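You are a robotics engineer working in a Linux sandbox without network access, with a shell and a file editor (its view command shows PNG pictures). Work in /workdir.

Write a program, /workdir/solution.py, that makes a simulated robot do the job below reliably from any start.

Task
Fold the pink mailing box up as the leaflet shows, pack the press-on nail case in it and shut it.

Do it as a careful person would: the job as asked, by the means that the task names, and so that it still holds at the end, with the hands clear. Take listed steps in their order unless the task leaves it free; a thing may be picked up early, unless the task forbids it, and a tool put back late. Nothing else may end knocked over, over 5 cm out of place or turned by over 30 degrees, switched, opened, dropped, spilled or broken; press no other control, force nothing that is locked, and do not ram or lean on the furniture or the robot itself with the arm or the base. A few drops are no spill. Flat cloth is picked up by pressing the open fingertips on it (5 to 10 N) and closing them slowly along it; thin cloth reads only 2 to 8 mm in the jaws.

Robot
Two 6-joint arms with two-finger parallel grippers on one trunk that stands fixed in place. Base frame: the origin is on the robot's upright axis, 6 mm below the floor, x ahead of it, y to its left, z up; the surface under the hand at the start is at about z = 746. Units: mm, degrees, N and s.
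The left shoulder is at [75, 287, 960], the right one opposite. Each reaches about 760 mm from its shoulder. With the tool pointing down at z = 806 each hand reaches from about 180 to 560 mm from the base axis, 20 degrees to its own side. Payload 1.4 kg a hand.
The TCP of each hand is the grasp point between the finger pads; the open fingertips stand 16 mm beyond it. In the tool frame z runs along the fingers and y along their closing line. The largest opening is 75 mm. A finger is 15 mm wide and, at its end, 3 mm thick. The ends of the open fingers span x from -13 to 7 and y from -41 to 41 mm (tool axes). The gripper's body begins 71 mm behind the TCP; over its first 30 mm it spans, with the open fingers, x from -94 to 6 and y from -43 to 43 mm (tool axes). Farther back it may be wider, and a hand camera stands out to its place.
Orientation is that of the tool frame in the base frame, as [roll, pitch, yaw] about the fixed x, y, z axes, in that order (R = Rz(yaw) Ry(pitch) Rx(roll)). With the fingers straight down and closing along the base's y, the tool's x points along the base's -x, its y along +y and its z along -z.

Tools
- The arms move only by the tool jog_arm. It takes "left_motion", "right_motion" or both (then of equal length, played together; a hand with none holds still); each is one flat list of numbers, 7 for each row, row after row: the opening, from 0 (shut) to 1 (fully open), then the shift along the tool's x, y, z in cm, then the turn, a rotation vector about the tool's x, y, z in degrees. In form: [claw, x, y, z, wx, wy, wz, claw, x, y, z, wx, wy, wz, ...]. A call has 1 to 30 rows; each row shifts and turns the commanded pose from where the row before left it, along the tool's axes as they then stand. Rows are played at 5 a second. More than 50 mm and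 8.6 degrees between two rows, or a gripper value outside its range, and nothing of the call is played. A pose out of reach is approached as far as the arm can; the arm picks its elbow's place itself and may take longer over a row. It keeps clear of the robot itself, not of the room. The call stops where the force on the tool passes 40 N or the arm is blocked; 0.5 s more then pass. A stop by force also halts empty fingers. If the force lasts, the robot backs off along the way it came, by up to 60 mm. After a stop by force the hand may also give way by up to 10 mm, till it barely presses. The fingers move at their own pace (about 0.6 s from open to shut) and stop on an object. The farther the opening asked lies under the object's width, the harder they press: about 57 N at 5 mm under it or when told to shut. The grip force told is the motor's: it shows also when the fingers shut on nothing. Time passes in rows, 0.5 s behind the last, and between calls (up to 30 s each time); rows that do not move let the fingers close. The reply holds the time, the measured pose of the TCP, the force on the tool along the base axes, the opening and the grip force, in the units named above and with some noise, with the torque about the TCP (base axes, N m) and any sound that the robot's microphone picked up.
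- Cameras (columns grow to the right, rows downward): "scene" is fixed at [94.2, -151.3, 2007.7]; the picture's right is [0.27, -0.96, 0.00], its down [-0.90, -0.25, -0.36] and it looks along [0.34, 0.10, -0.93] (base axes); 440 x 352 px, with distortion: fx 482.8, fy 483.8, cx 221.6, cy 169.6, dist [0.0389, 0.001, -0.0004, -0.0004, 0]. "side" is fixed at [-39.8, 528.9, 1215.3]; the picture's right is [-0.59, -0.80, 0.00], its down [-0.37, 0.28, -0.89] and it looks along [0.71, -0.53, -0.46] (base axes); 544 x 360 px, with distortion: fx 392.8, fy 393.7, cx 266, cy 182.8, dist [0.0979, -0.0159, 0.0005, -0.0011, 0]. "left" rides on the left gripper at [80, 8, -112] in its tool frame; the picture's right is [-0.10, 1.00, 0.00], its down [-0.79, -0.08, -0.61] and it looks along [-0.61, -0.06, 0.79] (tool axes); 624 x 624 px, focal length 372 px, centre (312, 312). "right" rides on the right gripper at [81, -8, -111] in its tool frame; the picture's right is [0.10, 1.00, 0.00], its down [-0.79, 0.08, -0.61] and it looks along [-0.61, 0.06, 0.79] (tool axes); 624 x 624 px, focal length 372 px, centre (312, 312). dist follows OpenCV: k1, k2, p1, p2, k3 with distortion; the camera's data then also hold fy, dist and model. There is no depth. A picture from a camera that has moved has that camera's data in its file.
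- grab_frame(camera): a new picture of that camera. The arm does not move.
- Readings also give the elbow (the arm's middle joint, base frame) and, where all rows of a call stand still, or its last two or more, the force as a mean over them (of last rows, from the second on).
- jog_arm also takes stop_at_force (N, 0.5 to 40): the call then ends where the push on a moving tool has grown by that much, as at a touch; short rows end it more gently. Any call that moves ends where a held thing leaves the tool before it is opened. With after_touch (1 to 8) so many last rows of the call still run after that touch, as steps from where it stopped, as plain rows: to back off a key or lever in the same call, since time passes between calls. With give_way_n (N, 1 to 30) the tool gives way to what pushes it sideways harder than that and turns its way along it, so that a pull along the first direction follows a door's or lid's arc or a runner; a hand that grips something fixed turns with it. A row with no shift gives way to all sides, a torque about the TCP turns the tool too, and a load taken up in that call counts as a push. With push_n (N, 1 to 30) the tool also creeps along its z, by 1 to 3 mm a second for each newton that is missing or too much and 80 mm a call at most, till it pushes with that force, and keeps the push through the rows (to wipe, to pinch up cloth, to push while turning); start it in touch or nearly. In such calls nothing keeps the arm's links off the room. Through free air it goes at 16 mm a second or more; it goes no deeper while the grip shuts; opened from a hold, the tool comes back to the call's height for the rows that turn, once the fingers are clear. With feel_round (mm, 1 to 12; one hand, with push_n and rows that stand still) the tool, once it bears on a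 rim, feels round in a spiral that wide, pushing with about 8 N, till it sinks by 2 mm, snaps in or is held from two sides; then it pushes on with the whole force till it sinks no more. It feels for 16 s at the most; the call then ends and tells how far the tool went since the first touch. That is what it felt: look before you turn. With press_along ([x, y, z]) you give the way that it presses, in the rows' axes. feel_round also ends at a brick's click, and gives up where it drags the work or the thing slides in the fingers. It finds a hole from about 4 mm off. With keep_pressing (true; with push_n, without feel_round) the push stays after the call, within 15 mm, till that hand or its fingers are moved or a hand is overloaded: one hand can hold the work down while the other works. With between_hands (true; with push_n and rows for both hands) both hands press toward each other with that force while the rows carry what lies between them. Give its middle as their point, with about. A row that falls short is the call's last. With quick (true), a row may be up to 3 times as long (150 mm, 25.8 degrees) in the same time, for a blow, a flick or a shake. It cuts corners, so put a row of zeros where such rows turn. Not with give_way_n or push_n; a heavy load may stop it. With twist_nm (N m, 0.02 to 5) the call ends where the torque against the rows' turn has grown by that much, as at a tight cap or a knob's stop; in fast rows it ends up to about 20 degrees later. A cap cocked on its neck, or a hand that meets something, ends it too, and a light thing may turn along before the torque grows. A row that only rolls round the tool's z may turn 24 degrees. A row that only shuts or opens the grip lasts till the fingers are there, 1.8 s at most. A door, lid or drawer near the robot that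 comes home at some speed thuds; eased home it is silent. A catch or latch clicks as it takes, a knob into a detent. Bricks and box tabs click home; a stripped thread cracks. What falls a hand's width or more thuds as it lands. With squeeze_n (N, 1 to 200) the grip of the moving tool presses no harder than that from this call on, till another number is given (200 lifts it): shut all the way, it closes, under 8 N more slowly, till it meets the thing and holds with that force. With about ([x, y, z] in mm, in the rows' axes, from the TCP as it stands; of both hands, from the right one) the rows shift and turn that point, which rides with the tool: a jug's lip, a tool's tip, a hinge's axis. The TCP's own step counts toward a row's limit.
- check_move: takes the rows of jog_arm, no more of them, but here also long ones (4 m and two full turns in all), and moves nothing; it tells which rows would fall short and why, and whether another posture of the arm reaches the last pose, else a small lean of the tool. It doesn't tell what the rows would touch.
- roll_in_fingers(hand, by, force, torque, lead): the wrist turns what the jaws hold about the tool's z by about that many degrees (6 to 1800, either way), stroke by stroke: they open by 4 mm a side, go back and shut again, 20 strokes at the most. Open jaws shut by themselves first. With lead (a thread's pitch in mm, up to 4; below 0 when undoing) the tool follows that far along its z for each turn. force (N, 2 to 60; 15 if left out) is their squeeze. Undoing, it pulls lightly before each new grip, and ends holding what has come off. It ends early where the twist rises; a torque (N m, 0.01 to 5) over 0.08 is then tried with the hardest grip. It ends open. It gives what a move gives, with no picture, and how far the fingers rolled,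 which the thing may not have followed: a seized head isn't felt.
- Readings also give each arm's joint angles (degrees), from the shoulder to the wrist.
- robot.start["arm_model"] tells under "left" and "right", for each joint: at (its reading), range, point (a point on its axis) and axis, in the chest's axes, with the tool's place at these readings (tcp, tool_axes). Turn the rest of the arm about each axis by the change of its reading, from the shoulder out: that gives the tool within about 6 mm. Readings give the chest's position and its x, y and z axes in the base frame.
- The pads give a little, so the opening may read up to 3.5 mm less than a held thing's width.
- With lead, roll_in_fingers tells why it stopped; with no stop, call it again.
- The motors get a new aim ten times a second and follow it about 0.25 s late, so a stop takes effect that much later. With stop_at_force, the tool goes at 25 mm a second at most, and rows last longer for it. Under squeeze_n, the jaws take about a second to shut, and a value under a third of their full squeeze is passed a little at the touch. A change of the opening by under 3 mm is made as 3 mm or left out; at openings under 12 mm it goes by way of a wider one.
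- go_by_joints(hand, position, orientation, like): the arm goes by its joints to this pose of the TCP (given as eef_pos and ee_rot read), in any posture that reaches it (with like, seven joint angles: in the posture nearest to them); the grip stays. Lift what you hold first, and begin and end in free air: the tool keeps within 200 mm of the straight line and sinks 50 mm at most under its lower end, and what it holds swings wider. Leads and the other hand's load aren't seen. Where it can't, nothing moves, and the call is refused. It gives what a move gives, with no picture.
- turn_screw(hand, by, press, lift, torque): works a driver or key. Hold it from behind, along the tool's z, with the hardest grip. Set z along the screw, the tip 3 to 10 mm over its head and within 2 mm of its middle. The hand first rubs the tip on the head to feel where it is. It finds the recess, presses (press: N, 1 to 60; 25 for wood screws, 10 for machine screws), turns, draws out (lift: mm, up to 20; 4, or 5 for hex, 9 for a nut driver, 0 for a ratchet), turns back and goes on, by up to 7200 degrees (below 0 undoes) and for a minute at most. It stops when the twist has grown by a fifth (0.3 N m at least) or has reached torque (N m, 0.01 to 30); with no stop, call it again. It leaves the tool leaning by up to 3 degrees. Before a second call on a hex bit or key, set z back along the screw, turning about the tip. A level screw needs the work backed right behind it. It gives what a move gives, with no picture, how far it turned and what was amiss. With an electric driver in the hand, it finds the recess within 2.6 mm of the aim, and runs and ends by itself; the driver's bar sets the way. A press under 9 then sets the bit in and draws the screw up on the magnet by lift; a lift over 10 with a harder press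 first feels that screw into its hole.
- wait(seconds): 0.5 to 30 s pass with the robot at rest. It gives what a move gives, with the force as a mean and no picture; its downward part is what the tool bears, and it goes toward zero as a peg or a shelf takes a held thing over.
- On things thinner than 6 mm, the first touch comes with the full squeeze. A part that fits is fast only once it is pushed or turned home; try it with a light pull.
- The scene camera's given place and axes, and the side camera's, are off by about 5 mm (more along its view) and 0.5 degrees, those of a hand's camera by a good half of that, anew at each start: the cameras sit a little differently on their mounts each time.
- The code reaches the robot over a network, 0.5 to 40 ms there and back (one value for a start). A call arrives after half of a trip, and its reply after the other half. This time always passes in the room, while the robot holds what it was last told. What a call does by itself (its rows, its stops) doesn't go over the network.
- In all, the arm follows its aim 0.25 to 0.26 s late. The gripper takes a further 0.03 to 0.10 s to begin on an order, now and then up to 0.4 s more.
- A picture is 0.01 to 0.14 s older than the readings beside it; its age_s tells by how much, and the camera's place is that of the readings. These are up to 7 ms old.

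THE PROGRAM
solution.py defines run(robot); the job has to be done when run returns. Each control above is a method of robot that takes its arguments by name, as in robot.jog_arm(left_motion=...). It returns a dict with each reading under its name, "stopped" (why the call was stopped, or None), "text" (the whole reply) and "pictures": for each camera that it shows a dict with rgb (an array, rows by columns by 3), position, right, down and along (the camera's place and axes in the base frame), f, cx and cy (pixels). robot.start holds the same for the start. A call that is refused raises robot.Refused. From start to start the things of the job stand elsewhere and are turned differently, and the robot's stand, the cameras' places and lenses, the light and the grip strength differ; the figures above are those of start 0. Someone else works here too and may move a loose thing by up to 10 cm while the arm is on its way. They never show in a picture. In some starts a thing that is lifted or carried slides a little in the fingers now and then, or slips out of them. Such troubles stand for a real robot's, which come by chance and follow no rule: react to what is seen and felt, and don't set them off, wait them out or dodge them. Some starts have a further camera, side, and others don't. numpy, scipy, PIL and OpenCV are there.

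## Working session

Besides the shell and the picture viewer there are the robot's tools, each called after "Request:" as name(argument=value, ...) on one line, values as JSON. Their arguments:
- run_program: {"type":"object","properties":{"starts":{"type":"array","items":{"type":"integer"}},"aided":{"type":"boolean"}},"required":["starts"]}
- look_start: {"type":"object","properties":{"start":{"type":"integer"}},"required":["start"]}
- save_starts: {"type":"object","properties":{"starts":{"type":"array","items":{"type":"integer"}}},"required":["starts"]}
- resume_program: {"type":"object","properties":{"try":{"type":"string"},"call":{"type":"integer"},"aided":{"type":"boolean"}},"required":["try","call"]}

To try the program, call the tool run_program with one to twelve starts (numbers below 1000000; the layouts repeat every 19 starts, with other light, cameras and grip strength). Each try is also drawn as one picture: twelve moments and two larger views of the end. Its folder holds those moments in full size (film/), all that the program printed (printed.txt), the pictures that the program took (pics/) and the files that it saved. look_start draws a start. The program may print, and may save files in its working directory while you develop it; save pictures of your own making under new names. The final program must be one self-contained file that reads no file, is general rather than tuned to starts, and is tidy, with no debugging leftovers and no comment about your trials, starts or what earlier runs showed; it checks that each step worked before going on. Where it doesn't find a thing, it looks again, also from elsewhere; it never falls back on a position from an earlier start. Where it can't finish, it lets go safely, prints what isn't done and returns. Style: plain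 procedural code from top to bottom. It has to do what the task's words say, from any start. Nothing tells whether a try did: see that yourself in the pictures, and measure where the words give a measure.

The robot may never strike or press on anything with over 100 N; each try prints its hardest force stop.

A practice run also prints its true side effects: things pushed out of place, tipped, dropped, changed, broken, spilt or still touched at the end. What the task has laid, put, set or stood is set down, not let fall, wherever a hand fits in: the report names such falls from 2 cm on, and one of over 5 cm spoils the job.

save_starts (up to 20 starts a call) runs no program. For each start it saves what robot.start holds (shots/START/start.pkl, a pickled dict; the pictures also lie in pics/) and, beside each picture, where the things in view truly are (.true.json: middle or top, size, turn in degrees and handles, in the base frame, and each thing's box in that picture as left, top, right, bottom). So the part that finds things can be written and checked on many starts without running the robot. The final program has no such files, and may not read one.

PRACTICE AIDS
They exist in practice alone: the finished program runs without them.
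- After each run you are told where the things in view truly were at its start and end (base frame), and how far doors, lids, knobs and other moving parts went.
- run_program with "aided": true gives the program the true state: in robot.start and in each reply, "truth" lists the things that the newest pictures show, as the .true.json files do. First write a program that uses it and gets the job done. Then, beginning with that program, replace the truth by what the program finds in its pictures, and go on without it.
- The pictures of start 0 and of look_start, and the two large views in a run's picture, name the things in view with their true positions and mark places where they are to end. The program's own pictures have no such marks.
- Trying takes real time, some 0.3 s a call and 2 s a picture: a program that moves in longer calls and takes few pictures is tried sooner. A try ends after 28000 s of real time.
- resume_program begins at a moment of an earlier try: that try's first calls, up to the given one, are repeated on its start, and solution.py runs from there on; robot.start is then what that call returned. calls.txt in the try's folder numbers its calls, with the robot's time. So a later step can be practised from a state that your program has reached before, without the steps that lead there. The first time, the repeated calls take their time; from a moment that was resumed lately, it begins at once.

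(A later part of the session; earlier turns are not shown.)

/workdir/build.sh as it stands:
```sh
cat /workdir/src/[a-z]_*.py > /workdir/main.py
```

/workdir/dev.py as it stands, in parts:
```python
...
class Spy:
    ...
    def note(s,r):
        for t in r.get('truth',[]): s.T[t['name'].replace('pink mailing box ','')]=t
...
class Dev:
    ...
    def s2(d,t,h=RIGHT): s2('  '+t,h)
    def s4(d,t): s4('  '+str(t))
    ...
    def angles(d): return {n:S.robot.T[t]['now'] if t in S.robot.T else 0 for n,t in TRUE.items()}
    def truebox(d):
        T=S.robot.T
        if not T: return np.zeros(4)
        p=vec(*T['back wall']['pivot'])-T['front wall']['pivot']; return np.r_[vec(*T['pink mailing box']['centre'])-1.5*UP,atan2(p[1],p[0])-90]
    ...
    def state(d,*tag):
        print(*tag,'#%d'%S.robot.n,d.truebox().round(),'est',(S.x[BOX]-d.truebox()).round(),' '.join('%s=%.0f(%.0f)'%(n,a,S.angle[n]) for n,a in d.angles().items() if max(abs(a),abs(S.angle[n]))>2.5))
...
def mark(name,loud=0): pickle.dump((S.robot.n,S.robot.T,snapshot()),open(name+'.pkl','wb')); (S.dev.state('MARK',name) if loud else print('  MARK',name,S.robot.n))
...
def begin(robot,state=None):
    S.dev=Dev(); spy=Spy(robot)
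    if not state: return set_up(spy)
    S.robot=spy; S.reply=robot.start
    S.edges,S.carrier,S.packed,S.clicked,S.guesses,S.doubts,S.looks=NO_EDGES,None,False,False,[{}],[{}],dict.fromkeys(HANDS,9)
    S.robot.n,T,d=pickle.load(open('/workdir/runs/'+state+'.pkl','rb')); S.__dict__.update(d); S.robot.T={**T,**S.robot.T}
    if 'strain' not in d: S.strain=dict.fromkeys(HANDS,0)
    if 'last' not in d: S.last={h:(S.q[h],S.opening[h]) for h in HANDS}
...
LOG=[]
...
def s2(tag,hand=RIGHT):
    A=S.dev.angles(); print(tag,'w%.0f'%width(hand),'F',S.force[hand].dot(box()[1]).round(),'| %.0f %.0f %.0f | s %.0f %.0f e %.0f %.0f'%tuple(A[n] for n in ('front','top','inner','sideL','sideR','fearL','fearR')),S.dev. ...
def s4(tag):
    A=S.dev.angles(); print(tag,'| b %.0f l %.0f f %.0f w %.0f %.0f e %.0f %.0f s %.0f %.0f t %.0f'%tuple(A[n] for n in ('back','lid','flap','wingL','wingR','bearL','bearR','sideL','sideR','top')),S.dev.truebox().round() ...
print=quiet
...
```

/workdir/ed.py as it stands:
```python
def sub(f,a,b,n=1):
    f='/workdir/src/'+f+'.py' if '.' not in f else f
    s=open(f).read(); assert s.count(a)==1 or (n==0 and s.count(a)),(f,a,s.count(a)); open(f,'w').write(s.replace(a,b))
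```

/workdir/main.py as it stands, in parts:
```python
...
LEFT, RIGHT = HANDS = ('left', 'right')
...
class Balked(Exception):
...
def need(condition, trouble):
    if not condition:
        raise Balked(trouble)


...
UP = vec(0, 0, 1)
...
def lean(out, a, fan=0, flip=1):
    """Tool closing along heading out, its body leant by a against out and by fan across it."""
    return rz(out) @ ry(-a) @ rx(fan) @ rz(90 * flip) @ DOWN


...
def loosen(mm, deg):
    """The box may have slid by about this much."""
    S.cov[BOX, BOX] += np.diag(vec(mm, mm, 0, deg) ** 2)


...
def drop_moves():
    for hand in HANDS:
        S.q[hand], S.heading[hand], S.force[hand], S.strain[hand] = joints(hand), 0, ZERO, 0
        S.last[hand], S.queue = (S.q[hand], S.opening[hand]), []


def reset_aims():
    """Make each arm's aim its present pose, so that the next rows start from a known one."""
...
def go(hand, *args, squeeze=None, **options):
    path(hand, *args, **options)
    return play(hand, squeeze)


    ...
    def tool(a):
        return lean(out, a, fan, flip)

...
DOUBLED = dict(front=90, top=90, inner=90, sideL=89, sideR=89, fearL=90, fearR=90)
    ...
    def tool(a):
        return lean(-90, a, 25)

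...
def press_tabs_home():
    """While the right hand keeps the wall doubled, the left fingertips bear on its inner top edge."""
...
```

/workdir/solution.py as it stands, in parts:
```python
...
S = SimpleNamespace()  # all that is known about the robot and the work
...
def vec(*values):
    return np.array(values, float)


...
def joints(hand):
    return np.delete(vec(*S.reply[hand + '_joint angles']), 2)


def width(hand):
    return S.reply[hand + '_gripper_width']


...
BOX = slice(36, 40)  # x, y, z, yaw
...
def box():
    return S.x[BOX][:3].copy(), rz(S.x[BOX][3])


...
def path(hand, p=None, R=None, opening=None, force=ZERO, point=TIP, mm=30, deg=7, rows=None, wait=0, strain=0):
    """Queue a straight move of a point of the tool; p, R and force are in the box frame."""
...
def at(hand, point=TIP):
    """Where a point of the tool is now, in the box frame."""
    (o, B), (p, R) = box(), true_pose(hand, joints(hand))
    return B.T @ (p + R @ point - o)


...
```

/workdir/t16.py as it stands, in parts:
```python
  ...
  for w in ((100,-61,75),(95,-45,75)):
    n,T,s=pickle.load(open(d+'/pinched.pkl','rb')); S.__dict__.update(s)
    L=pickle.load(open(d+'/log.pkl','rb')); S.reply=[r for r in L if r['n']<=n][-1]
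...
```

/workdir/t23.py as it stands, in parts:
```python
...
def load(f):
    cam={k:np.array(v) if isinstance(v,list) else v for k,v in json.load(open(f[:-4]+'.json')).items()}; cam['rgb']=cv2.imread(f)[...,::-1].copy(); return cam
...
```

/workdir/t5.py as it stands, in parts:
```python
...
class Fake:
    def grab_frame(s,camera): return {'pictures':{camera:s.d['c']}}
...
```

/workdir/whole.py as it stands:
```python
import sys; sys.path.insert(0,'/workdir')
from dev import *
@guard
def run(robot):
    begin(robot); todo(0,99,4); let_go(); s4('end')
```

View /workdir/tmp/a.png

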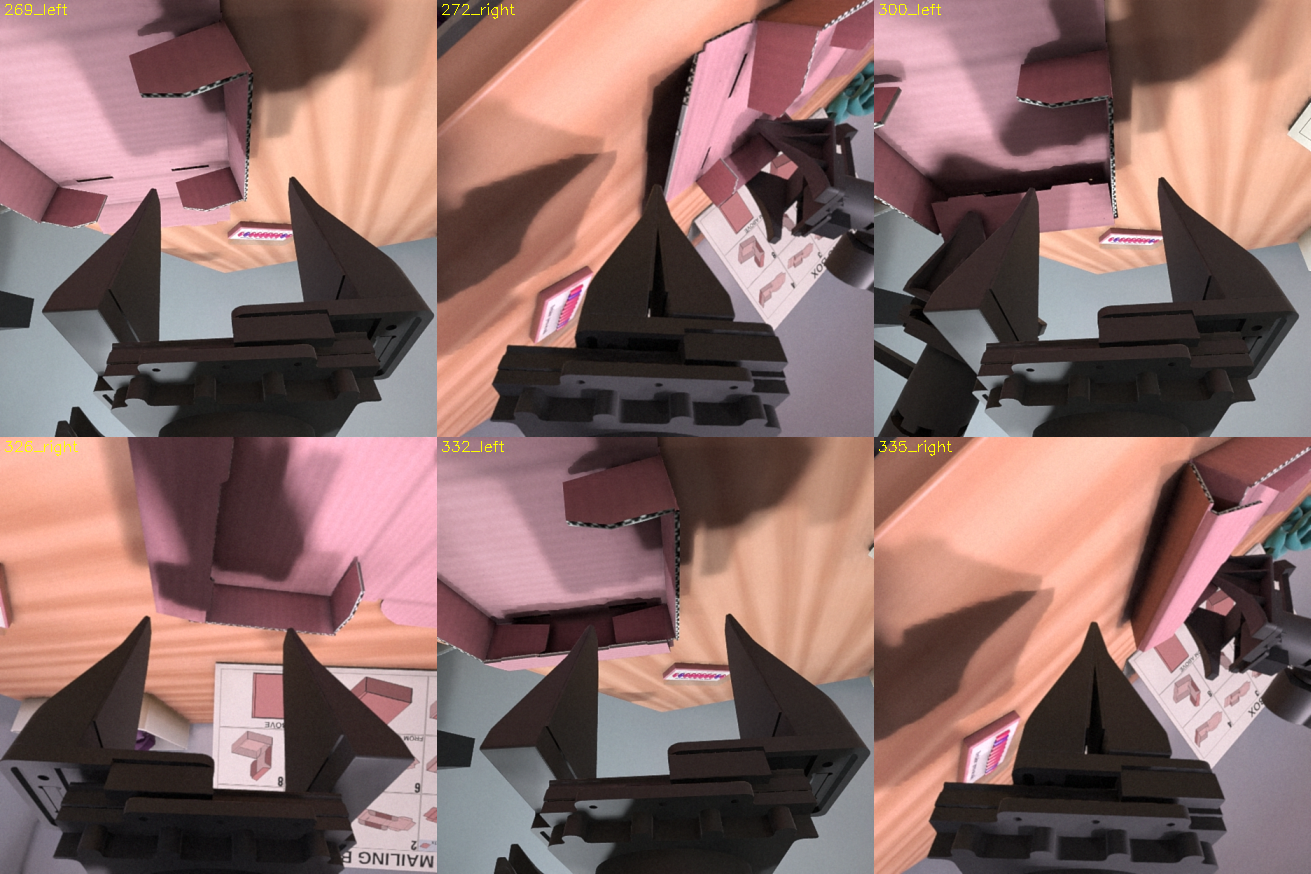

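```bash
cd /workdir && sh build.sh && cp whole.py solution.py && cat fw.sh ld.sh lg7.py
```

```text
for r in "$@"; do echo "== $r"; awk '/done the inner wall/{p=1} p{print} /done the front wall/{exit}' runs/$r/dev.txt | sed -E 's/(back|lid|flap|bear.|wing.)=[-0-9]+\([-0-9]+\) ?//g; s/\. / /g; s/\.\]/]/g; s/ 7[2-5][0-9] / /; s/ +/ /g; s/-0\b/0/g' | grep -v MARK | awk '/over/{n++; if(n>2 && n%5) next} !/over/{n=0} {print}' | cut -c1-170 | head -${N:-14}; done
grep -E 'Trouble|trouble|tuck|off|press|look|stop' runs/$1/dev.txt | sed -E 's/(front|top|inner|side.|.ear.|wing.)=[-0-9]+\([-0-9]+\) ?//g; s/\. / /g; s/\.\]/]/g; s/ +/ /g; s/-0\b/0/g; s/ w [0-9 ]*e / e /; s/ s [0-9 ]*t [0-9]*//; s/(tuck [0-9]+) \[[^]]*\] (\[[^]]*\]) \[[^]]*\]/\1 \2/' | cut -c1-150
import pickle,numpy as np,sys
np.set_printoptions(precision=0,suppress=True,linewidth=200)
L=pickle.load(open('runs/%s/log.pkl'%sys.argv[1],'rb')); a,b=map(int,sys.argv[2:4])
f=lambda v:' '.join('%.0f'%x for x in v)
for r in L:
    if a<=r['n']<=b: print(r['n'],' | '.join('%s p %s F %s q %s'%(h[0],f(r[h+'_eef_pos']),f(r[h+'_wrist_force']),f(np.delete(r[h+'_joint angles'],2))) for h in sys.argv[4:]))
```

Request:
run_program(starts=[106,110,104], aided=true)

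```text
start 106: the program ran to its end; ended at 997 s after 471 calls; force stops 0; side effects: none; picture: runs/112_start106/film.png
truly, at the start (base frame, mm): pink mailing box middle [525.0, 154.0, 745.0], turned 16.0 degrees; press-on nail case middle [633.0, -125.0, 754.0], turned -11.0 degrees; pink mailing box inside top [525.0, 155.0, 746.0], turned 16.0 degrees; pink mailing box left back ear middle [397.0, 211.0, 745.0], turned to 0.0 degrees (shut 90.0, open 0.0); pink mailing box left lid wing middle [382.0, 299.0, 745.0], turned to 0.0 degrees (shut 90.0, open 0.0); pink mailing box left side middle [421.0, 124.0, 745.0], turned to 0.0 degrees (shut 90.0, open 0.0); pink mailing box back wall middle [501.0, 241.0, 745.0], turned to -0.0 degrees (shut 90.0, open 0.0); pink mailing box left front ear middle [447.0, 35.0, 745.0], turned to -0.0 degrees (shut 90.0, open 0.0); pink mailing box lid middle [477.0, 323.0, 745.0], turned to 0.0 degrees (shut 90.0, open 0.0); pink mailing box lid flap middle [455.0, 401.0, 745.0], turned to 0.0 degrees (shut 90.0, open 0.0); pink mailing box front wall middle [550.0, 66.0, 745.0], turned to -0.0 degrees (shut 90.0, open 0.0); pink mailing box wall top middle [557.0, 42.0, 745.0], turned to -0.0 degrees (shut 90.0, open 0.0); pink mailing box inner wall middle [564.0, 19.0, 745.0], turned to 0.0 degrees (shut 90.0, open 0.0); pink mailing box right lid wing middle [571.0, 353.0, 745.0], turned to 0.0 degrees (shut 90.0, open 0.0); pink mailing box right back ear middle [605.0, 270.0, 745.0], turned to 0.0 degrees (shut 90.0, open 0.0); pink mailing box right side middle [629.0, 183.0, 745.0], turned to 0.0 degrees (shut 90.0, open 0.0)
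truly, at the end (base frame, mm): pink mailing box middle [441.0, 28.0, 745.0], turned 15.0 degrees; press-on nail case middle [441.0, 31.0, 757.0], turned 16.0 degrees; pink mailing box inside top [441.0, 29.0, 746.0], turned 15.0 degrees; pink mailing box left back ear middle [364.0, 76.0, 766.0], turned to 89.3 degrees (shut 90.0, open 0.0); pink mailing box back wall middle [423.0, 96.0, 766.0], turned to 87.2 degrees (shut 90.0, open 0.0); pink mailing box left front ear middle [400.0, -51.0, 766.0], turned to 89.5 degrees (shut 90.0, open 0.0); pink mailing box right back ear middle [484.0, 108.0, 766.0], turned to 89.3 degrees (shut 90.0, open 0.0); pink mailing box lid middle [439.0, 35.0, 786.0], turned to 94.1 degrees (shut 90.0, open 0.0); pink mailing box wall top middle [458.0, -36.0, 788.0], turned to 91.0 degrees (shut 90.0, open 0.0); pink mailing box left lid wing middle [363.0, 12.0, 770.0], turned to 98.1 degrees (shut 90.0, open 0.0); pink mailing box front wall middle [459.0, -39.0, 766.0], turned to 89.3 degrees (shut 90.0, open 0.0); pink mailing box left side middle [357.0, 6.0, 766.0], turned to 89.5 degrees (shut 90.0, open 0.0); pink mailing box inner wall middle [457.0, -32.0, 766.0], turned to 88.1 degrees (shut 90.0, open 0.0); pink mailing box lid flap middle [456.0, -28.0, 768.0], turned to 85.5 degrees (shut 90.0, open 0.0); pink mailing box right lid wing middle [517.0, 53.0, 770.0], turned to 97.8 degrees (shut 90.0, open 0.0); pink mailing box right side middle [525.0, 50.0, 766.0], turned to 89.7 degrees (shut 90.0, open 0.0)
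truly, parts that move: pink mailing box left back ear turns from 90 (shut) to 0 (open) degrees: 0 at the start, -9.4 to 172 on the way, 89.3 at the end; pink mailing box left lid wing turns from 90 (shut) to 0 (open) degrees: 0 at the start, 0 to 172 on the way, 98.1 at the end; pink mailing box left side turns from 90 (shut) to 0 (open) degrees: 0 at the start, 0 to 138.9 on the way, 89.5 at the end; pink mailing box back wall turns from 90 (shut) to 0 (open) degrees: -0 at the start, -0.6 to 90.7 on the way, 87.2 at the end; pink mailing box left front ear turns from 90 (shut) to 0 (open) degrees: -0 at the start, -9.4 to 172 on the way, 89.5 at the end; pink mailing box lid turns from 90 (shut) to 0 (open) degrees: 0 at the start, -0.2 to 94.1 on the way, 94.1 at the end; pink mailing box lid flap turns from 90 (shut) to 0 (open) degrees: 0 at the start, 0 to 132.7 on the way, 85.5 at the end; pink mailing box front wall turns from 90 (shut) to 0 (open) degrees: -0 at the start, -0.4 to 91.8 on the way, 89.3 at the end
end | b 87 l 94 f 86 w 98 98 e 89 89 s 90 90 t 91 [441.  28. 744.  15.]

start 110: the program ran to its end; ended at 1021 s after 491 calls; force stops 0; side effects: none; picture: runs/112_start110/film.png
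truly, at the start (base frame, mm): pink mailing box middle [448.0, 145.0, 751.0], turned 174.0 degrees; press-on nail case middle [606.0, -134.0, 760.0], turned 26.0 degrees; pink mailing box inside top [448.0, 144.0, 752.0], turned 174.0 degrees; pink mailing box right front ear middle [350.0, 248.0, 751.0], turned to -0.0 degrees (shut 90.0, open 0.0); teal towel middle [395.0, 743.0, 778.0], its own corners [[296.0, 827.0, 750.0], [413.0, 742.0, 750.0], [529.0, 744.0, 750.0], [337.0, 776.0, 814.0]], 17% lying open; pink mailing box inner wall middle [462.0, 285.0, 751.0], turned to 0.0 degrees (shut 90.0, open 0.0); pink mailing box wall top middle [460.0, 261.0, 751.0], turned to -0.0 degrees (shut 90.0, open 0.0); pink mailing box front wall middle [457.0, 236.0, 751.0], turned to -0.0 degrees (shut 90.0, open 0.0); pink mailing box right side middle [341.0, 156.0, 751.0], turned to 0.0 degrees (shut 90.0, open 0.0); pink mailing box lid flap middle [423.0, -111.0, 751.0], turned to 0.0 degrees (shut 90.0, open 0.0); leaflet middle [639.0, 425.0, 882.0], turned -44.0 degrees
truly, at the end (base frame, mm): pink mailing box middle [429.0, -26.0, 751.0], turned 16.0 degrees; press-on nail case middle [426.0, -23.0, 763.0], turned 15.0 degrees; pink mailing box inside top [428.0, -24.0, 752.0], turned 16.0 degrees; pink mailing box left front ear middle [389.0, -105.0, 773.0], turned to 89.5 degrees (shut 90.0, open 0.0); pink mailing box wall top middle [447.0, -89.0, 794.0], turned to 87.2 degrees (shut 90.0, open 0.0); pink mailing box front wall middle [448.0, -92.0, 772.0], turned to 89.3 degrees (shut 90.0, open 0.0); pink mailing box left side middle [345.0, -49.0, 772.0], turned to 89.2 degrees (shut 90.0, open 0.0); pink mailing box left lid wing middle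 [350.0, -43.0, 777.0], turned to 97.2 degrees (shut 90.0, open 0.0); pink mailing box inner wall middle [446.0, -85.0, 773.0], turned to 91.9 degrees (shut 90.0, open 0.0); pink mailing box lid flap middle [444.0, -81.0, 775.0], turned to 85.9 degrees (shut 90.0, open 0.0); pink mailing box back wall middle [410.0, 42.0, 772.0], turned to 87.1 degrees (shut 90.0, open 0.0); pink mailing box left back ear middle [351.0, 21.0, 772.0], turned to 89.4 degrees (shut 90.0, open 0.0); pink mailing box lid middle [427.0, -19.0, 793.0], turned to 93.6 degrees (shut 90.0, open 0.0); pink mailing box right back ear middle [471.0, 55.0, 772.0], turned to 89.3 degrees (shut 90.0, open 0.0); pink mailing box right front ear middle [504.0, -73.0, 773.0], turned to 89.5 degrees (shut 90.0, open 0.0); leaflet middle [639.0, 425.0, 882.0], turned -44.0 degrees
truly, parts that move: pink mailing box right front ear turns from 90 (shut) to 0 (open) degrees: -0 at the start, -20.6 to 172 on the way, 89.5 at the end; pink mailing box inner wall turns from 90 (shut) to 0 (open) degrees: 0 at the start, -0.1 to 123.3 on the way, 91.9 at the end; pink mailing box wall top turns from 90 (shut) to 0 (open) degrees: -0 at the start, -0.9 to 91.3 on the way, 87.2 at the end; pink mailing box front wall turns from 90 (shut) to 0 (open) degrees: -0 at the start, -0.1 to 91.4 on the way, 89.3 at the end; pink mailing box right side turns from 90 (shut) to 0 (open) degrees: 0 at the start, 0 to 143.7 on the way, 89.2 at the end; pink mailing box lid flap turns from 90 (shut) to 0 (open) degrees: 0 at the start, 0 to 133.5 on the way, 85.9 at the end; pink mailing box right back ear turns from 90 (shut) to 0 (open) degrees: 0 at the start, -20.6 to 172 on the way, 89.3 at the end; pink mailing box left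 front ear turns from 90 (shut) to 0 (open) degrees: -0 at the start, -11.7 to 172 on the way, 89.5 at the end
end | b 87 l 94 f 86 w 97 96 e 89 89 s 89 89 t 87 [429. -26. 750.  16.]

start 104: the program ran to its end; ended at 1051 s after 511 calls; force stops 0; side effects: none; picture: runs/112_start104/film.png
truly, at the start (base frame, mm): pink mailing box middle [426.0, -8.0, 732.0], turned 30.0 degrees; press-on nail case middle [610.0, -260.0, 741.0], turned 13.0 degrees; pink mailing box inside top [425.0, -6.0, 733.0], turned 30.0 degrees; pink mailing box left lid wing middle [251.0, 98.0, 732.0], turned to 0.0 degrees (shut 90.0, open 0.0); pink mailing box left back ear middle [287.0, 16.0, 732.0], turned to 0.0 degrees (shut 90.0, open 0.0); pink mailing box lid middle [337.0, 145.0, 732.0], turned to 0.0 degrees (shut 90.0, open 0.0); pink mailing box back wall middle [380.0, 71.0, 732.0], turned to -0.0 degrees (shut 90.0, open 0.0); pink mailing box left side middle [332.0, -62.0, 732.0], turned to 0.0 degrees (shut 90.0, open 0.0); pink mailing box left front ear middle [379.0, -142.0, 732.0], turned to -0.0 degrees (shut 90.0, open 0.0); pink mailing box lid flap middle [297.0, 215.0, 732.0], turned to 0.0 degrees (shut 90.0, open 0.0); pink mailing box right lid wing middle [421.0, 196.0, 732.0], turned to 0.0 degrees (shut 90.0, open 0.0); pink mailing box right back ear middle [474.0, 124.0, 732.0], turned to 0.0 degrees (shut 90.0, open 0.0); pink mailing box inner wall middle [496.0, -129.0, 732.0], turned to 0.0 degrees (shut 90.0, open 0.0); pink mailing box wall top middle [484.0, -108.0, 732.0], turned to -0.0 degrees (shut 90.0, open 0.0); pink mailing box front wall middle [471.0, -86.0, 732.0], turned to -0.0 degrees (shut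 90.0, open 0.0); pink mailing box right side middle [519.0, 47.0, 732.0], turned to 0.0 degrees (shut 90.0, open 0.0)
truly, at the end (base frame, mm): pink mailing box middle [426.0, -20.0, 732.0], turned 16.0 degrees; press-on nail case middle [418.0, -18.0, 744.0], turned 15.0 degrees; pink mailing box inside top [426.0, -19.0, 733.0], turned 16.0 degrees; pink mailing box left front ear middle [387.0, -100.0, 753.0], turned to 89.6 degrees (shut 90.0, open 0.0); pink mailing box wall top middle [444.0, -84.0, 775.0], turned to 91.6 degrees (shut 90.0, open 0.0); pink mailing box front wall middle [445.0, -87.0, 753.0], turned to 89.3 degrees (shut 90.0, open 0.0); pink mailing box left side middle [343.0, -44.0, 753.0], turned to 90.4 degrees (shut 90.0, open 0.0); pink mailing box inner wall middle [443.0, -80.0, 753.0], turned to 87.5 degrees (shut 90.0, open 0.0); pink mailing box left lid wing middle [348.0, -38.0, 757.0], turned to 97.6 degrees (shut 90.0, open 0.0); pink mailing box lid flap middle [442.0, -76.0, 754.0], turned to 85.2 degrees (shut 90.0, open 0.0); pink mailing box back wall middle [406.0, 47.0, 753.0], turned to 87.2 degrees (shut 90.0, open 0.0); pink mailing box left back ear middle [348.0, 26.0, 753.0], turned to 89.4 degrees (shut 90.0, open 0.0); pink mailing box lid middle [424.0, -14.0, 773.0], turned to 94.4 degrees (shut 90.0, open 0.0); pink mailing box right back ear middle [467.0, 60.0, 753.0], turned to 89.3 degrees (shut 90.0, open 0.0); pink mailing box right front ear middle [501.0, -67.0, 753.0], turned to 89.5 degrees (shut 90.0, open 0.0); teal towel middle [423.0, 582.0, 759.0], its own corners [[325.0, 667.0, 731.0], [441.0, 582.0, 731.0], [557.0, 582.0, 731.0], [366.0, 616.0, 795.0]], 17% lying open
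truly, parts that move: pink mailing box left lid wing turns from 90 (shut) to 0 (open) degrees: 0 at the start, 0 to 172 on the way, 97.6 at the end; pink mailing box left back ear turns from 90 (shut) to 0 (open) degrees: 0 at the start, -11.8 to 172 on the way, 89.4 at the end; pink mailing box lid turns from 90 (shut) to 0 (open) degrees: 0 at the start, -0.1 to 94.4 on the way, 94.4 at the end; pink mailing box back wall turns from 90 (shut) to 0 (open) degrees: -0 at the start, -0.6 to 90.7 on the way, 87.2 at the end; pink mailing box left side turns from 90 (shut) to 0 (open) degrees: 0 at the start, 0 to 139.9 on the way, 90.4 at the end; pink mailing box left front ear turns from 90 (shut) to 0 (open) degrees: -0 at the start, -11.8 to 172 on the way, 89.6 at the end; pink mailing box lid flap turns from 90 (shut) to 0 (open) degrees: 0 at the start, 0 to 128.8 on the way, 85.2 at the end; pink mailing box right lid wing turns from 90 (shut) to 0 (open) degrees: 0 at the start, 0 to 172 on the way, 97.3 at the end
end | b 87 l 94 f 85 w 98 97 e 89 89 s 90 90 t 92 [426. -20. 730.  16.]
```

```bash
cd /workdir && N=40 sh fw.sh 112_start106 112_start110 112_start104
```

```text
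== 112_start106
 done the inner wall's crease #224 [424 71 15] est [-3 2 2 0] inner=29(31) sideL=74(74) fearL=93(93) sideR=83(84) fearR=93(94) 
 drew l 5/5 [-91.3 0 17.8] w2.5
 to [430 118 15] #231 [433 112 14] est [-5 4 2 0] inner=29(32) sideL=72(73) fearL=93(92) sideR=83(81) fearR=93(94) 
 arc w52 F [0 0 0] | 85 8 50 | s 72 83 e 92 93 [433 112 14]
 over 56 w52 F [0 3 -5] | 92 13 59 | s 74 90 e 99 115 [433 112 14]
 over 51 w53 F [ 0 1 -10] | 92 13 71 | s 76 90 e 100 114 [433 112 14]
 over 41 w53 F [ 0 1 -11] | 91 14 98 | s 82 90 e 97 107 [433 113 14]
 pinch w21 F [0 0 0] | 90 34 126 | s 87 91 e 90 91 [434 111 15]
 pinch w12 F [ 0 0 -2] | 91 51 123 | s 87 88 e 90 90 [435 127 14]
 press [ 63 -60 45] w20 F [ 0 0 -8] | 91 58 121 | s 88 88 e 90 90 [433 125 14]
 press [ 63 -59 42] w20 F [ 0 0 -20] | 91 59 120 | s 88 88 e 90 90 [433 125 14]
 pinch w13 F [0 0 0] | 90 70 107 | s 88 88 e 90 90 [433 124 15]
 pinch w9 F [0 0 0] | 90 72 108 | s 88 88 e 90 90 [433 124 15]
 press [ 61 -57 38] w20 F [ 0 0 -24] | 90 72 108 | s 88 88 e 90 90 [433 124 15]
 SOUND 258 heard click, click
 pinch w13 F [0 0 0] | 89 86 94 | s 89 89 e 90 90 [433 124 15]
 press [ 59 -56 30] w20 F [ 0 0 -28] | 90 91 90 | s 89 89 e 90 90 [433 124 15]
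 press [ 59 -56 30] w20 F [ 0 0 -28] | 90 94 87 | s 90 90 e 90 90 [433 124 15]
 press [ 60 -56 29] w20 F [ 0 0 -29] | 90 95 86 | s 90 90 e 90 90 [433 124 15]
 press [ 60 -56 28] w20 F [ 0 0 -30] | 90 95 86 | s 90 90 e 90 90 [433 124 15]
 done the front wall #267 [432 124 15] est [-2 5 2 0] front=89(87) top=94(90) inner=86(90) sideL=90(89) fearL=90(90) sideR=90(90) fearR=90(97) 
== 112_start110
 done the inner wall's crease #216 [407 44 14] est [0 0 0 0] inner=29(29) sideL=75(75) fearL=92(92) sideR=80(80) fearR=95(95) 
 arc w52 F [0 0 0] | 82 9 50 | s 75 80 e 92 95 [407 44 14]
 over 56 w52 F [ 0 3 -5] | 91 12 60 | s 76 90 e 93 107 [407 45 13]
 over 49 w53 F [ 0 1 -10] | 91 12 79 | s 77 90 e 93 102 [407 45 13]
 over 23 w53 F [ 0 1 -11] | 90 14 118 | s 83 90 e 90 95 [407 45 13]
 pinch w9 F [0 0 0] | 91 55 123 | s 87 90 e 90 90 [407 45 14]
 pinch w8 F [ 0 0 -2] | 91 59 120 | s 88 90 e 90 90 [410 45 14]
 press [ 65 -61 44] w17 F [ 0 0 -8] | 91 59 120 | s 88 90 e 90 90 [409 45 14]
 press [ 63 -58 39] w17 F [ 0 0 -20] | 91 59 120 | s 88 90 e 90 90 [409 45 14]
 pinch w11 F [0 0 0] | 90 71 106 | s 88 88 e 90 90 [409 44 14]
 pinch w9 F [0 0 0] | 90 71 109 | s 88 88 e 90 90 [409 44 14]
 press [ 63 -57 37] w17 F [ 0 0 -24] | 90 72 108 | s 88 88 e 90 90 [409 44 14]
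 SOUND 243 heard click, click
 pinch w13 F [0 0 0] | 90 83 96 | s 89 89 e 90 90 [409 44 14]
 press [ 61 -55 30] w17 F [ 0 0 -28] | 90 89 91 | s 89 89 e 90 90 [409 44 14]
 press [ 61 -55 29] w17 F [ 0 0 -28] | 90 91 90 | s 89 89 e 90 90 [409 44 14]
 press [ 61 -55 29] w17 F [ 0 0 -29] | 90 91 89 | s 89 89 e 90 90 [410 44 14]
 done the front wall #251 [410 44 14] est [-1 0 0 0] front=89(90) top=90(90) inner=89(90) sideL=89(89) fearL=90(90) sideR=89(90) fearR=90(90) 
== 112_start104
 done the inner wall's crease #202 [402 46 13] est [ 8 -1 2 0] inner=33(35) sideL=73(73) fearL=91(92) sideR=73(73) fearR=95(95) 
 arc w52 F [0 0 0] | 78 10 58 | s 73 73 e 91 95 [402 46 13]
 over 56 w52 F [ 0 3 -5] | 92 11 63 | s 75 92 e 96 109 [402 47 13]
 over 48 w52 F [ 0 1 -10] | 92 12 80 | s 77 92 e 97 110 [402 47 13]
 over 29 w53 F [ 0 1 -11] | 91 13 110 | s 82 92 e 91 106 [402 47 13]
 pinch w34 F [0 0 0] | 91 10 120 | s 83 92 e 90 100 [402 47 13]
 pinch w8 F [ 0 0 -2] | 91 56 123 | s 87 87 e 90 90 [403 51 13]
 press [ 64 -62 47] w17 F [ 0 0 -8] | 91 57 122 | s 88 88 e 90 90 [403 51 13]
 press [ 64 -60 44] w17 F [ 0 0 -20] | 91 58 122 | s 88 88 e 90 90 [403 51 13]
 pinch w13 F [0 0 0] | 90 72 100 | s 88 88 e 90 90 [403 50 13]
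 pinch w9 F [0 0 0] | 90 70 110 | s 88 88 e 90 90 [403 50 13]
 press [ 61 -58 39] w17 F [ 0 0 -24] | 90 70 110 | s 88 88 e 90 90 [403 51 13]
 SOUND 229 heard click, click
 pinch w13 F [0 0 0] | 90 84 95 | s 89 89 e 90 90 [403 51 13]
 press [ 60 -56 33] w17 F [ 0 0 -28] | 90 92 89 | s 89 89 e 90 90 [404 51 13]
 press [ 60 -57 33] w17 F [ 0 0 -28] | 90 94 86 | s 90 90 e 90 90 [404 50 13]
 press [ 61 -56 32] w17 F [ 0 0 -29] | 89 95 86 | s 90 90 e 90 90 [404 50 13]
 press [ 60 -57 32] w17 F [ 0 0 -30] | 89 95 85 | s 90 90 e 90 90 [404 50 13]
 done the front wall #238 [404 50 13] est [ 6 -2 2 0] front=89(90) top=94(90) inner=86(90) sideL=90(89) fearL=90(90) sideR=90(90) fearR=90(90) 
```

```bash
cd /workdir && cat > peek.py <<'P'
import sys; sys.path.insert(0,'/workdir')
from dev import *
@guard
def run(robot):
    begin(robot,open('/workdir/tmp/state.txt').read().strip())
    r=robot.grab_frame(camera='left'); S.robot.note(r)
    r=robot.grab_frame(camera='right'); S.robot.note(r)
    r=robot.grab_frame(camera='scene'); S.robot.note(r)
    try: r=robot.grab_frame(camera='side'); S.robot.note(r)
    except Exception: pass
    S.x[BOX]=S.dev.truebox()+vec(*map(float,open('/workdir/tmp/off.txt').read().split()))
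    builtins.print(' '.join('%s=%.0f'%x for x in S.dev.angles().items()),S.dev.truebox())
    for h in HANDS: builtins.print(h,at(h),width(h),(box()[1].T@S.reply[h+'_wrist_force']).round(),joints(h).round())
P
echo 112_start106/pinched > tmp/state.txt; echo -4 4 2 0 > tmp/off.txt; cp peek.py solution.py; sed -n 225,237p runs/111_start106/calls.txt
```

```text
225 511.1 s jog_arm
226 513.2 s jog_arm
227 513.3 s grab_frame
228 516.8 s jog_arm
229 516.8 s grab_frame
230 520.3 s jog_arm
231 527.2 s jog_arm
232 527.3 s grab_frame
233 533.6 s jog_arm
234 535.3 s jog_arm
235 537.1 s jog_arm
236 541.0 s jog_arm
237 545.0 s jog_arm
```

Request:
resume_program(try="111_start106", call=245, aided=true)

```text
start 106: the program ran to its end; ended at 577 s after 4 calls; force stops 0; side effects: nail box is still touched; nail box inner is still touched; picture: runs/113_start106/film.png
truly, at the start (base frame, mm): pink mailing box middle [525.0, 154.0, 745.0], turned 16.0 degrees; press-on nail case middle [633.0, -125.0, 754.0], turned -11.0 degrees; pink mailing box inside top [525.0, 155.0, 746.0], turned 16.0 degrees; pink mailing box left back ear middle [397.0, 211.0, 745.0], turned to 0.0 degrees (shut 90.0, open 0.0); pink mailing box left lid wing middle [382.0, 299.0, 745.0], turned to 0.0 degrees (shut 90.0, open 0.0); pink mailing box left side middle [421.0, 124.0, 745.0], turned to 0.0 degrees (shut 90.0, open 0.0); pink mailing box back wall middle [501.0, 241.0, 745.0], turned to -0.0 degrees (shut 90.0, open 0.0); pink mailing box left front ear middle [447.0, 35.0, 745.0], turned to -0.0 degrees (shut 90.0, open 0.0); pink mailing box lid middle [477.0, 323.0, 745.0], turned to 0.0 degrees (shut 90.0, open 0.0); pink mailing box lid flap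 middle [455.0, 401.0, 745.0], turned to 0.0 degrees (shut 90.0, open 0.0); pink mailing box front wall middle [550.0, 66.0, 745.0], turned to -0.0 degrees (shut 90.0, open 0.0); pink mailing box wall top middle [557.0, 42.0, 745.0], turned to -0.0 degrees (shut 90.0, open 0.0); pink mailing box inner wall middle [564.0, 19.0, 745.0], turned to 0.0 degrees (shut 90.0, open 0.0); pink mailing box right lid wing middle [571.0, 353.0, 745.0], turned to 0.0 degrees (shut 90.0, open 0.0); pink mailing box right back ear middle [605.0, 270.0, 745.0], turned to 0.0 degrees (shut 90.0, open 0.0); pink mailing box right side middle [629.0, 183.0, 745.0], turned to 0.0 degrees (shut 90.0, open 0.0)
truly, at the end (base frame, mm): pink mailing box middle [434.0, 106.0, 745.0], turned 14.0 degrees; press-on nail case middle [633.0, -125.0, 754.0], turned -11.0 degrees; pink mailing box inside top [433.0, 107.0, 746.0], turned 14.0 degrees; pink mailing box left front ear middle [389.0, 30.0, 769.0], turned to 96.4 degrees (shut 90.0, open 0.0); pink mailing box right side middle [517.0, 127.0, 766.0], turned to 92.3 degrees (shut 90.0, open 0.0); pink mailing box right back ear middle [478.0, 183.0, 765.0], turned to 93.8 degrees (shut 90.0, open 0.0); pink mailing box wall top middle [450.0, 41.0, 791.0], turned to 13.7 degrees (shut 90.0, open 0.0); pink mailing box front wall middle [451.0, 39.0, 766.0], turned to 91.3 degrees (shut 90.0, open 0.0); pink mailing box inner wall middle [445.0, 60.0, 785.0], turned to 100.0 degrees (shut 90.0, open 0.0); pink mailing box right front ear middle [506.0, 69.0, 765.0], turned to 116.1 degrees (shut 90.0, open 0.0); pink mailing box left side middle [347.0, 84.0, 766.0], turned to 82.9 degrees (shut 90.0, open 0.0); pink mailing box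 back wall middle [412.0, 194.0, 745.0], turned to 0.0 degrees (shut 90.0, open 0.0); pink mailing box left back ear middle [355.0, 153.0, 769.0], turned to 92.1 degrees (shut 90.0, open 0.0); pink mailing box right lid wing middle [485.0, 303.0, 745.0], turned to 0.1 degrees (shut 90.0, open 0.0); pink mailing box lid middle [391.0, 277.0, 745.0], turned to -0.0 degrees (shut 90.0, open 0.0); pink mailing box left lid wing middle [295.0, 255.0, 745.0], turned to 0.1 degrees (shut 90.0, open 0.0)
truly, parts that move: pink mailing box left back ear turns from 90 (shut) to 0 (open) degrees: 0 at the start, -12 to 172 on the way, 92.1 at the end; pink mailing box left lid wing turns from 90 (shut) to 0 (open) degrees: 0 at the start, 0 to 0.1 on the way, 0.1 at the end; pink mailing box left side turns from 90 (shut) to 0 (open) degrees: 0 at the start, 0 to 140.2 on the way, 82.9 at the end; pink mailing box back wall turns from 90 (shut) to 0 (open) degrees: -0 at the start, -0.2 to 0.3 on the way, 0 at the end; pink mailing box left front ear turns from 90 (shut) to 0 (open) degrees: -0 at the start, -12 to 172 on the way, 96.4 at the end; pink mailing box lid turns from 90 (shut) to 0 (open) degrees: 0 at the start, -0.1 to 0.3 on the way, -0 at the end; pink mailing box lid flap turns from 90 (shut) to 0 (open) degrees: 0 at the start, 0 to 76.7 on the way, 38.2 at the end; pink mailing box front wall turns from 90 (shut) to 0 (open) degrees: -0 at the start, -0.2 to 92.4 on the way, 91.3 at the end
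front=91 top=14 inner=100 back=0 lid=-0 flap=54 sideL=83 fearL=96 bearL=92 wingL=0 sideR=92 fearR=116 bearR=94 wingR=0 [434.  106.  743.5  14.2]
left [63.1 17.5  1.5] 49.8 [ 1.  1. 20.] [ 15.  43.  98.  20.  65. -55.]
right [-49.8 -67.9  31. ] 52.4 [-2. -3. 17.] [ 40.  37. 104.   8.  84.  28.]
```

Request:
resume_program(try="111_start106", call=267, aided=true)

```text
start 106: the program ran to its end; ended at 637 s after 4 calls; force stops 0; side effects: nail box front is still touched; nail box roll is still touched; nail box inner is still touched; picture: runs/114_start106/film.png
truly, at the start (base frame, mm): pink mailing box middle [525.0, 154.0, 745.0], turned 16.0 degrees; press-on nail case middle [633.0, -125.0, 754.0], turned -11.0 degrees; pink mailing box inside top [525.0, 155.0, 746.0], turned 16.0 degrees; pink mailing box left back ear middle [397.0, 211.0, 745.0], turned to 0.0 degrees (shut 90.0, open 0.0); pink mailing box left lid wing middle [382.0, 299.0, 745.0], turned to 0.0 degrees (shut 90.0, open 0.0); pink mailing box left side middle [421.0, 124.0, 745.0], turned to 0.0 degrees (shut 90.0, open 0.0); pink mailing box back wall middle [501.0, 241.0, 745.0], turned to -0.0 degrees (shut 90.0, open 0.0); pink mailing box left front ear middle [447.0, 35.0, 745.0], turned to -0.0 degrees (shut 90.0, open 0.0); pink mailing box lid middle [477.0, 323.0, 745.0], turned to 0.0 degrees (shut 90.0, open 0.0); pink mailing box lid flap middle [455.0, 401.0, 745.0], turned to 0.0 degrees (shut 90.0, open 0.0); pink mailing box front wall middle [550.0, 66.0, 745.0], turned to -0.0 degrees (shut 90.0, open 0.0); pink mailing box wall top middle [557.0, 42.0, 745.0], turned to -0.0 degrees (shut 90.0, open 0.0); pink mailing box inner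 wall middle [564.0, 19.0, 745.0], turned to 0.0 degrees (shut 90.0, open 0.0); pink mailing box right lid wing middle [571.0, 353.0, 745.0], turned to 0.0 degrees (shut 90.0, open 0.0); pink mailing box right back ear middle [605.0, 270.0, 745.0], turned to 0.0 degrees (shut 90.0, open 0.0); pink mailing box right side middle [629.0, 183.0, 745.0], turned to 0.0 degrees (shut 90.0, open 0.0)
truly, at the end (base frame, mm): pink mailing box middle [437.0, 121.0, 745.0], turned 14.0 degrees; press-on nail case middle [633.0, -125.0, 754.0], turned -11.0 degrees; pink mailing box inside top [437.0, 123.0, 746.0], turned 14.0 degrees; pink mailing box left front ear middle [395.0, 44.0, 767.0], turned to 91.7 degrees (shut 90.0, open 0.0); pink mailing box wall top middle [453.0, 58.0, 789.0], turned to 72.4 degrees (shut 90.0, open 0.0); pink mailing box inner wall middle [451.0, 65.0, 769.0], turned to 97.2 degrees (shut 90.0, open 0.0); pink mailing box front wall middle [454.0, 55.0, 766.0], turned to 90.6 degrees (shut 90.0, open 0.0); pink mailing box right side middle [521.0, 143.0, 766.0], turned to 88.2 degrees (shut 90.0, open 0.0); pink mailing box left side middle [352.0, 100.0, 766.0], turned to 88.2 degrees (shut 90.0, open 0.0); pink mailing box right back ear middle [482.0, 199.0, 767.0], turned to 93.8 degrees (shut 90.0, open 0.0); pink mailing box left back ear middle [360.0, 169.0, 767.0], turned to 92.0 degrees (shut 90.0, open 0.0); pink mailing box back wall middle [414.0, 209.0, 745.0], turned to 0.0 degrees (shut 90.0, open 0.0); pink mailing box right lid wing middle [488.0, 319.0, 745.0], turned to 0.2 degrees (shut 90.0, open 0.0); pink mailing box lid middle [393.0, 292.0, 745.0], turned to 0.0 degrees (shut 90.0, open 0.0); pink mailing box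 left lid wing middle [298.0, 271.0, 745.0], turned to 0.1 degrees (shut 90.0, open 0.0); pink mailing box lid flap middle [374.0, 367.0, 756.0], turned to 38.2 degrees (shut 90.0, open 0.0)
truly, parts that move: pink mailing box left back ear turns from 90 (shut) to 0 (open) degrees: 0 at the start, 0 to 92.1 on the way, 92 at the end; pink mailing box left lid wing turns from 90 (shut) to 0 (open) degrees: 0 at the start, 0 to 0.1 on the way, 0.1 at the end; pink mailing box left side turns from 90 (shut) to 0 (open) degrees: 0 at the start, 0 to 88.3 on the way, 88.2 at the end; pink mailing box back wall turns from 90 (shut) to 0 (open) degrees: -0 at the start, -0.4 to 4.4 on the way, 0 at the end; pink mailing box left front ear turns from 90 (shut) to 0 (open) degrees: -0 at the start, -0 to 96.4 on the way, 91.7 at the end; pink mailing box lid turns from 90 (shut) to 0 (open) degrees: 0 at the start, 0 to 0.1 on the way, 0 at the end; pink mailing box lid flap turns from 90 (shut) to 0 (open) degrees: 0 at the start, 0 to 38.2 on the way, 38.2 at the end; pink mailing box front wall turns from 90 (shut) to 0 (open) degrees: -0 at the start, -0 to 91.3 on the way, 90.6 at the end
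front=91 top=72 inner=97 back=0 lid=0 flap=38 sideL=88 fearL=92 bearL=92 wingL=0 sideR=88 fearR=92 bearR=94 wingR=0 [437.  121.  743.5  14.2]
left [ 67.3 -50.9  31.6] 16.7 [-1.  2. 29.] [16. 59. 62. 57. 78. 92.]
right [-43.3 -62.1  32.6] 11.4 [-1. -2.  3.] [ 48.  46.  84.  28. 104.  28.]
```

```bash
cd /workdir && cat > t31.py <<'P'
from dev import *
import glob,re
for f in sorted(glob.glob('runs/*/pinched.pkl'))[-40:]:
    n,T,d=pickle.load(open(f,'rb')); S.__dict__.update(d)
    try: L=pickle.load(open(f.replace('pinched','log'),'rb'))
    except Exception: continue
    r=[r for r in L if r['n']<=n][-1]; S.reply=r
    txt=open(f.replace('pinched.pkl','dev.txt')).read()
    m=re.search(r'done the front wall.*?top=(\d+)',txt); o=re.findall(r'over \d+ .*?e (\d+) (\d+)',txt); p=re.findall(r'\n  pinch w(\d+)',txt)
    builtins.print(f.split('/')[1],at(RIGHT).round(),'w',p[:2],'top',m and m[1],'overs',len(o),'ear',max([int(b) for a,b in o] or [0]),'presses',len(re.findall(r'press \[.*?w\d',txt.split('click')[0])))
P
python3 t31.py
```

```text
092_start18 [-45. -60.   9.] w ['20', '14'] top 89 overs 5 ear 94 presses 3
092_start2 [-51. -53.   7.] w ['21', '19'] top 92 overs 5 ear 94 presses 4
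092_start3 [-46. -63.   6.] w ['21', '15'] top 87 overs 5 ear 94 presses 2
092_start4 [-55. -55.  10.] w ['24', '12'] top 92 overs 7 ear 119 presses 4
092_start5 [-42. -60.   7.] w ['20', '9'] top 89 overs 4 ear 94 presses 2
092_start7 [-56. -63.   6.] w ['10', '9'] top 89 overs 5 ear 111 presses 2
093_start10 [-51. -65.   5.] w ['9', '9'] top 93 overs 7 ear 128 presses 2
093_start12 [-52. -63.   8.] w ['19', '8'] top 90 overs 6 ear 94 presses 3
093_start13 [-49. -60.   5.] w ['20', '18'] top 92 overs 5 ear 94 presses 4
093_start14 [-52. -55.   7.] w ['21', '19'] top 92 overs 5 ear 94 presses 5
093_start17 [-52. -57.   6.] w ['20', '9'] top 88 overs 6 ear 124 presses 2
093_start34 [-51. -64.   6.] w ['10', '8'] top 92 overs 6 ear 126 presses 3
093_start35 [-47. -64.  10.] w ['10', '8'] top 89 overs 6 ear 116 presses 2
093_start9 [-54. -63.   6.] w ['9', '8'] top 88 overs 21 ear 123 presses 11
094_start19 [-53. -64.   6.] w ['9', '9'] top 91 overs 7 ear 114 presses 4
094_start20 [-52. -65.   7.] w ['9', '8'] top 89 overs 6 ear 115 presses 3
094_start22 [-43. -61.  11.] w ['17', '8'] top 89 overs 5 ear 94 presses 2
094_start25 [-57. -67.   5.] w ['10', '8'] top 88 overs 8 ear 118 presses 3
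094_start27 [-42. -62.  18.] w ['10', '8'] top 90 overs 4 ear 107 presses 3
094_start28 [-54. -62.   5.] w ['14', '9'] top 88 overs 16 ear 126 presses 2
094_start30 [-48. -62.   7.] w ['20', '15'] top 88 overs 5 ear 94 presses 3
094_start37 [-41. -58.  17.] w ['16', '9'] top 89 overs 5 ear 95 presses 3
096_start42 [-46. -64.   7.] w ['15', '8'] top 88 overs 4 ear 116 presses 3
096_start45 [-57. -63.   6.] w ['18', '12'] top 84 overs 5 ear 94 presses 2
096_start48 [-40. -66.  15.] w ['10', '8'] top 88 overs 5 ear 104 presses 3
096_start50 [-52. -61.   7.] w ['19', '8'] top 89 overs 5 ear 112 presses 3
096_start54 [-48. -61.  12.] w ['17', '9'] top 89 overs 5 ear 94 presses 3
103_start59 [-54. -68.   5.] w ['9', '8'] top 93 overs 5 ear 119 presses 2
103_start62 [-43. -64.   9.] w ['10', '8'] top 94 overs 5 ear 112 presses 3
103_start63 [-46. -64.   9.] w ['10', '8'] top 93 overs 4 ear 112 presses 3
103_start68 [-56. -63.   6.] w ['19', '9'] top 93 overs 7 ear 128 presses 4
103_start72 [-49. -67.   5.] w ['12', '9'] top 93 overs 4 ear 102 presses 2
106_start77 [-45. -63.  17.] w ['10', '8'] top 93 overs 5 ear 105 presses 3
106_start78 [-46. -65.   9.] w ['11', '8'] top 92 overs 4 ear 108 presses 2
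106_start87 [-54. -60.  10.] w ['18', '16'] top 93 overs 10 ear 94 presses 3
106_start88 [-44. -63.  10.] w ['9', '9'] top 92 overs 5 ear 108 presses 3
106_start90 [-49. -59.  12.] w ['16', '8'] top 93 overs 5 ear 94 presses 3
112_start104 [-42. -59.  22.] w ['34', '8'] top 94 overs 5 ear 111 presses 3
112_start106 [-53. -48.  11.] w ['21', '12'] top 94 overs 6 ear 117 presses 3
112_start110 [-45. -64.  14.] w ['9', '8'] top 90 overs 5 ear 107 presses 3
```

```bash
cd /workdir && cat >> dev.py <<'P'
def rejoin(robot,state):
    """take over at a moment of another try on the same start"""
    n,T,d=pickle.load(open('/workdir/runs/'+state+'.pkl','rb'))
    begin(robot,state); now=S.robot.T; S.robot.T=T; off=S.x[BOX]-S.dev.truebox(); S.robot.T=now
    for c in ('left','right','scene'): S.robot.grab_frame(camera=c)
    S.x[BOX]=S.dev.truebox()+off; S.angle.update(S.dev.angles())
    S.opening={h:(0 if S.reply[h+'_gripper_force']>15 else width(h)) for h in HANDS}
    reset_aims(); drop_moves()
def show(*keys,n=90):
    for l in list(LOG):
        if l.startswith('  ') and any(k in l for k in keys): builtins.print(' '.join(l.replace('. ',' ').replace('.]',']').split())[:n])
P
python3 - <<'P'
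from ed import sub
sub('f_fold','''    go(RIGHT, at(RIGHT), tool(0), 0, -2 * UP, rows=2, wait=5, squeeze=60)
    S.dev.s2('pinch')  #dev
    need(7 < width(RIGHT) < 26, 'the front wall is not doubled')
    S.angle.update(DOUBLED, top=57, inner=121)
    S.guesses = [{}]
    loosen(4, 1.5)
    S.dev.mark('pinched')  #dev
    return press_tabs_home()
''','''    need(pinch_at_foot(tool(0)), 'the front wall is not doubled')
    S.angle.update(DOUBLED, top=57, inner=121)
    S.guesses = [{}]
    loosen(4, 1.5)
    S.dev.mark('pinched')  #dev
    return press_tabs_home()


def pinch_at_foot(R):
    """Shut the right fingers on the doubled wall; where they have ridden up, work them down it."""
    for _ in range(4):
        go(RIGHT, at(RIGHT), R, 0, -2 * UP, rows=2, wait=5, squeeze=60)
        S.dev.s2('pinch %s' % at(RIGHT).round())  #dev
        if at(RIGHT)[2] < 15:
            return 7 < width(RIGHT) < 26
        go(RIGHT, at(RIGHT) * [1, 1, 0] + 8 * UP, R, width(RIGHT) + 10, -5 * UP, rows=4, wait=2)
    return False
''')
P
sh build.sh; cat > solution.py <<'P'
import sys; sys.path.insert(0,'/workdir')
from dev import *
@guard
def run(robot):
    rejoin(robot,'112_start106/pinched')
    r=main.pinch_at_foot(lean(-90,0,25)); loosen(4,1.5)
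    r=r,main.press_tabs_home()
    show('press','pinch','SOUND',n=70)
    s4('end %s %s'%r)
P
```

```text
(no output)
```

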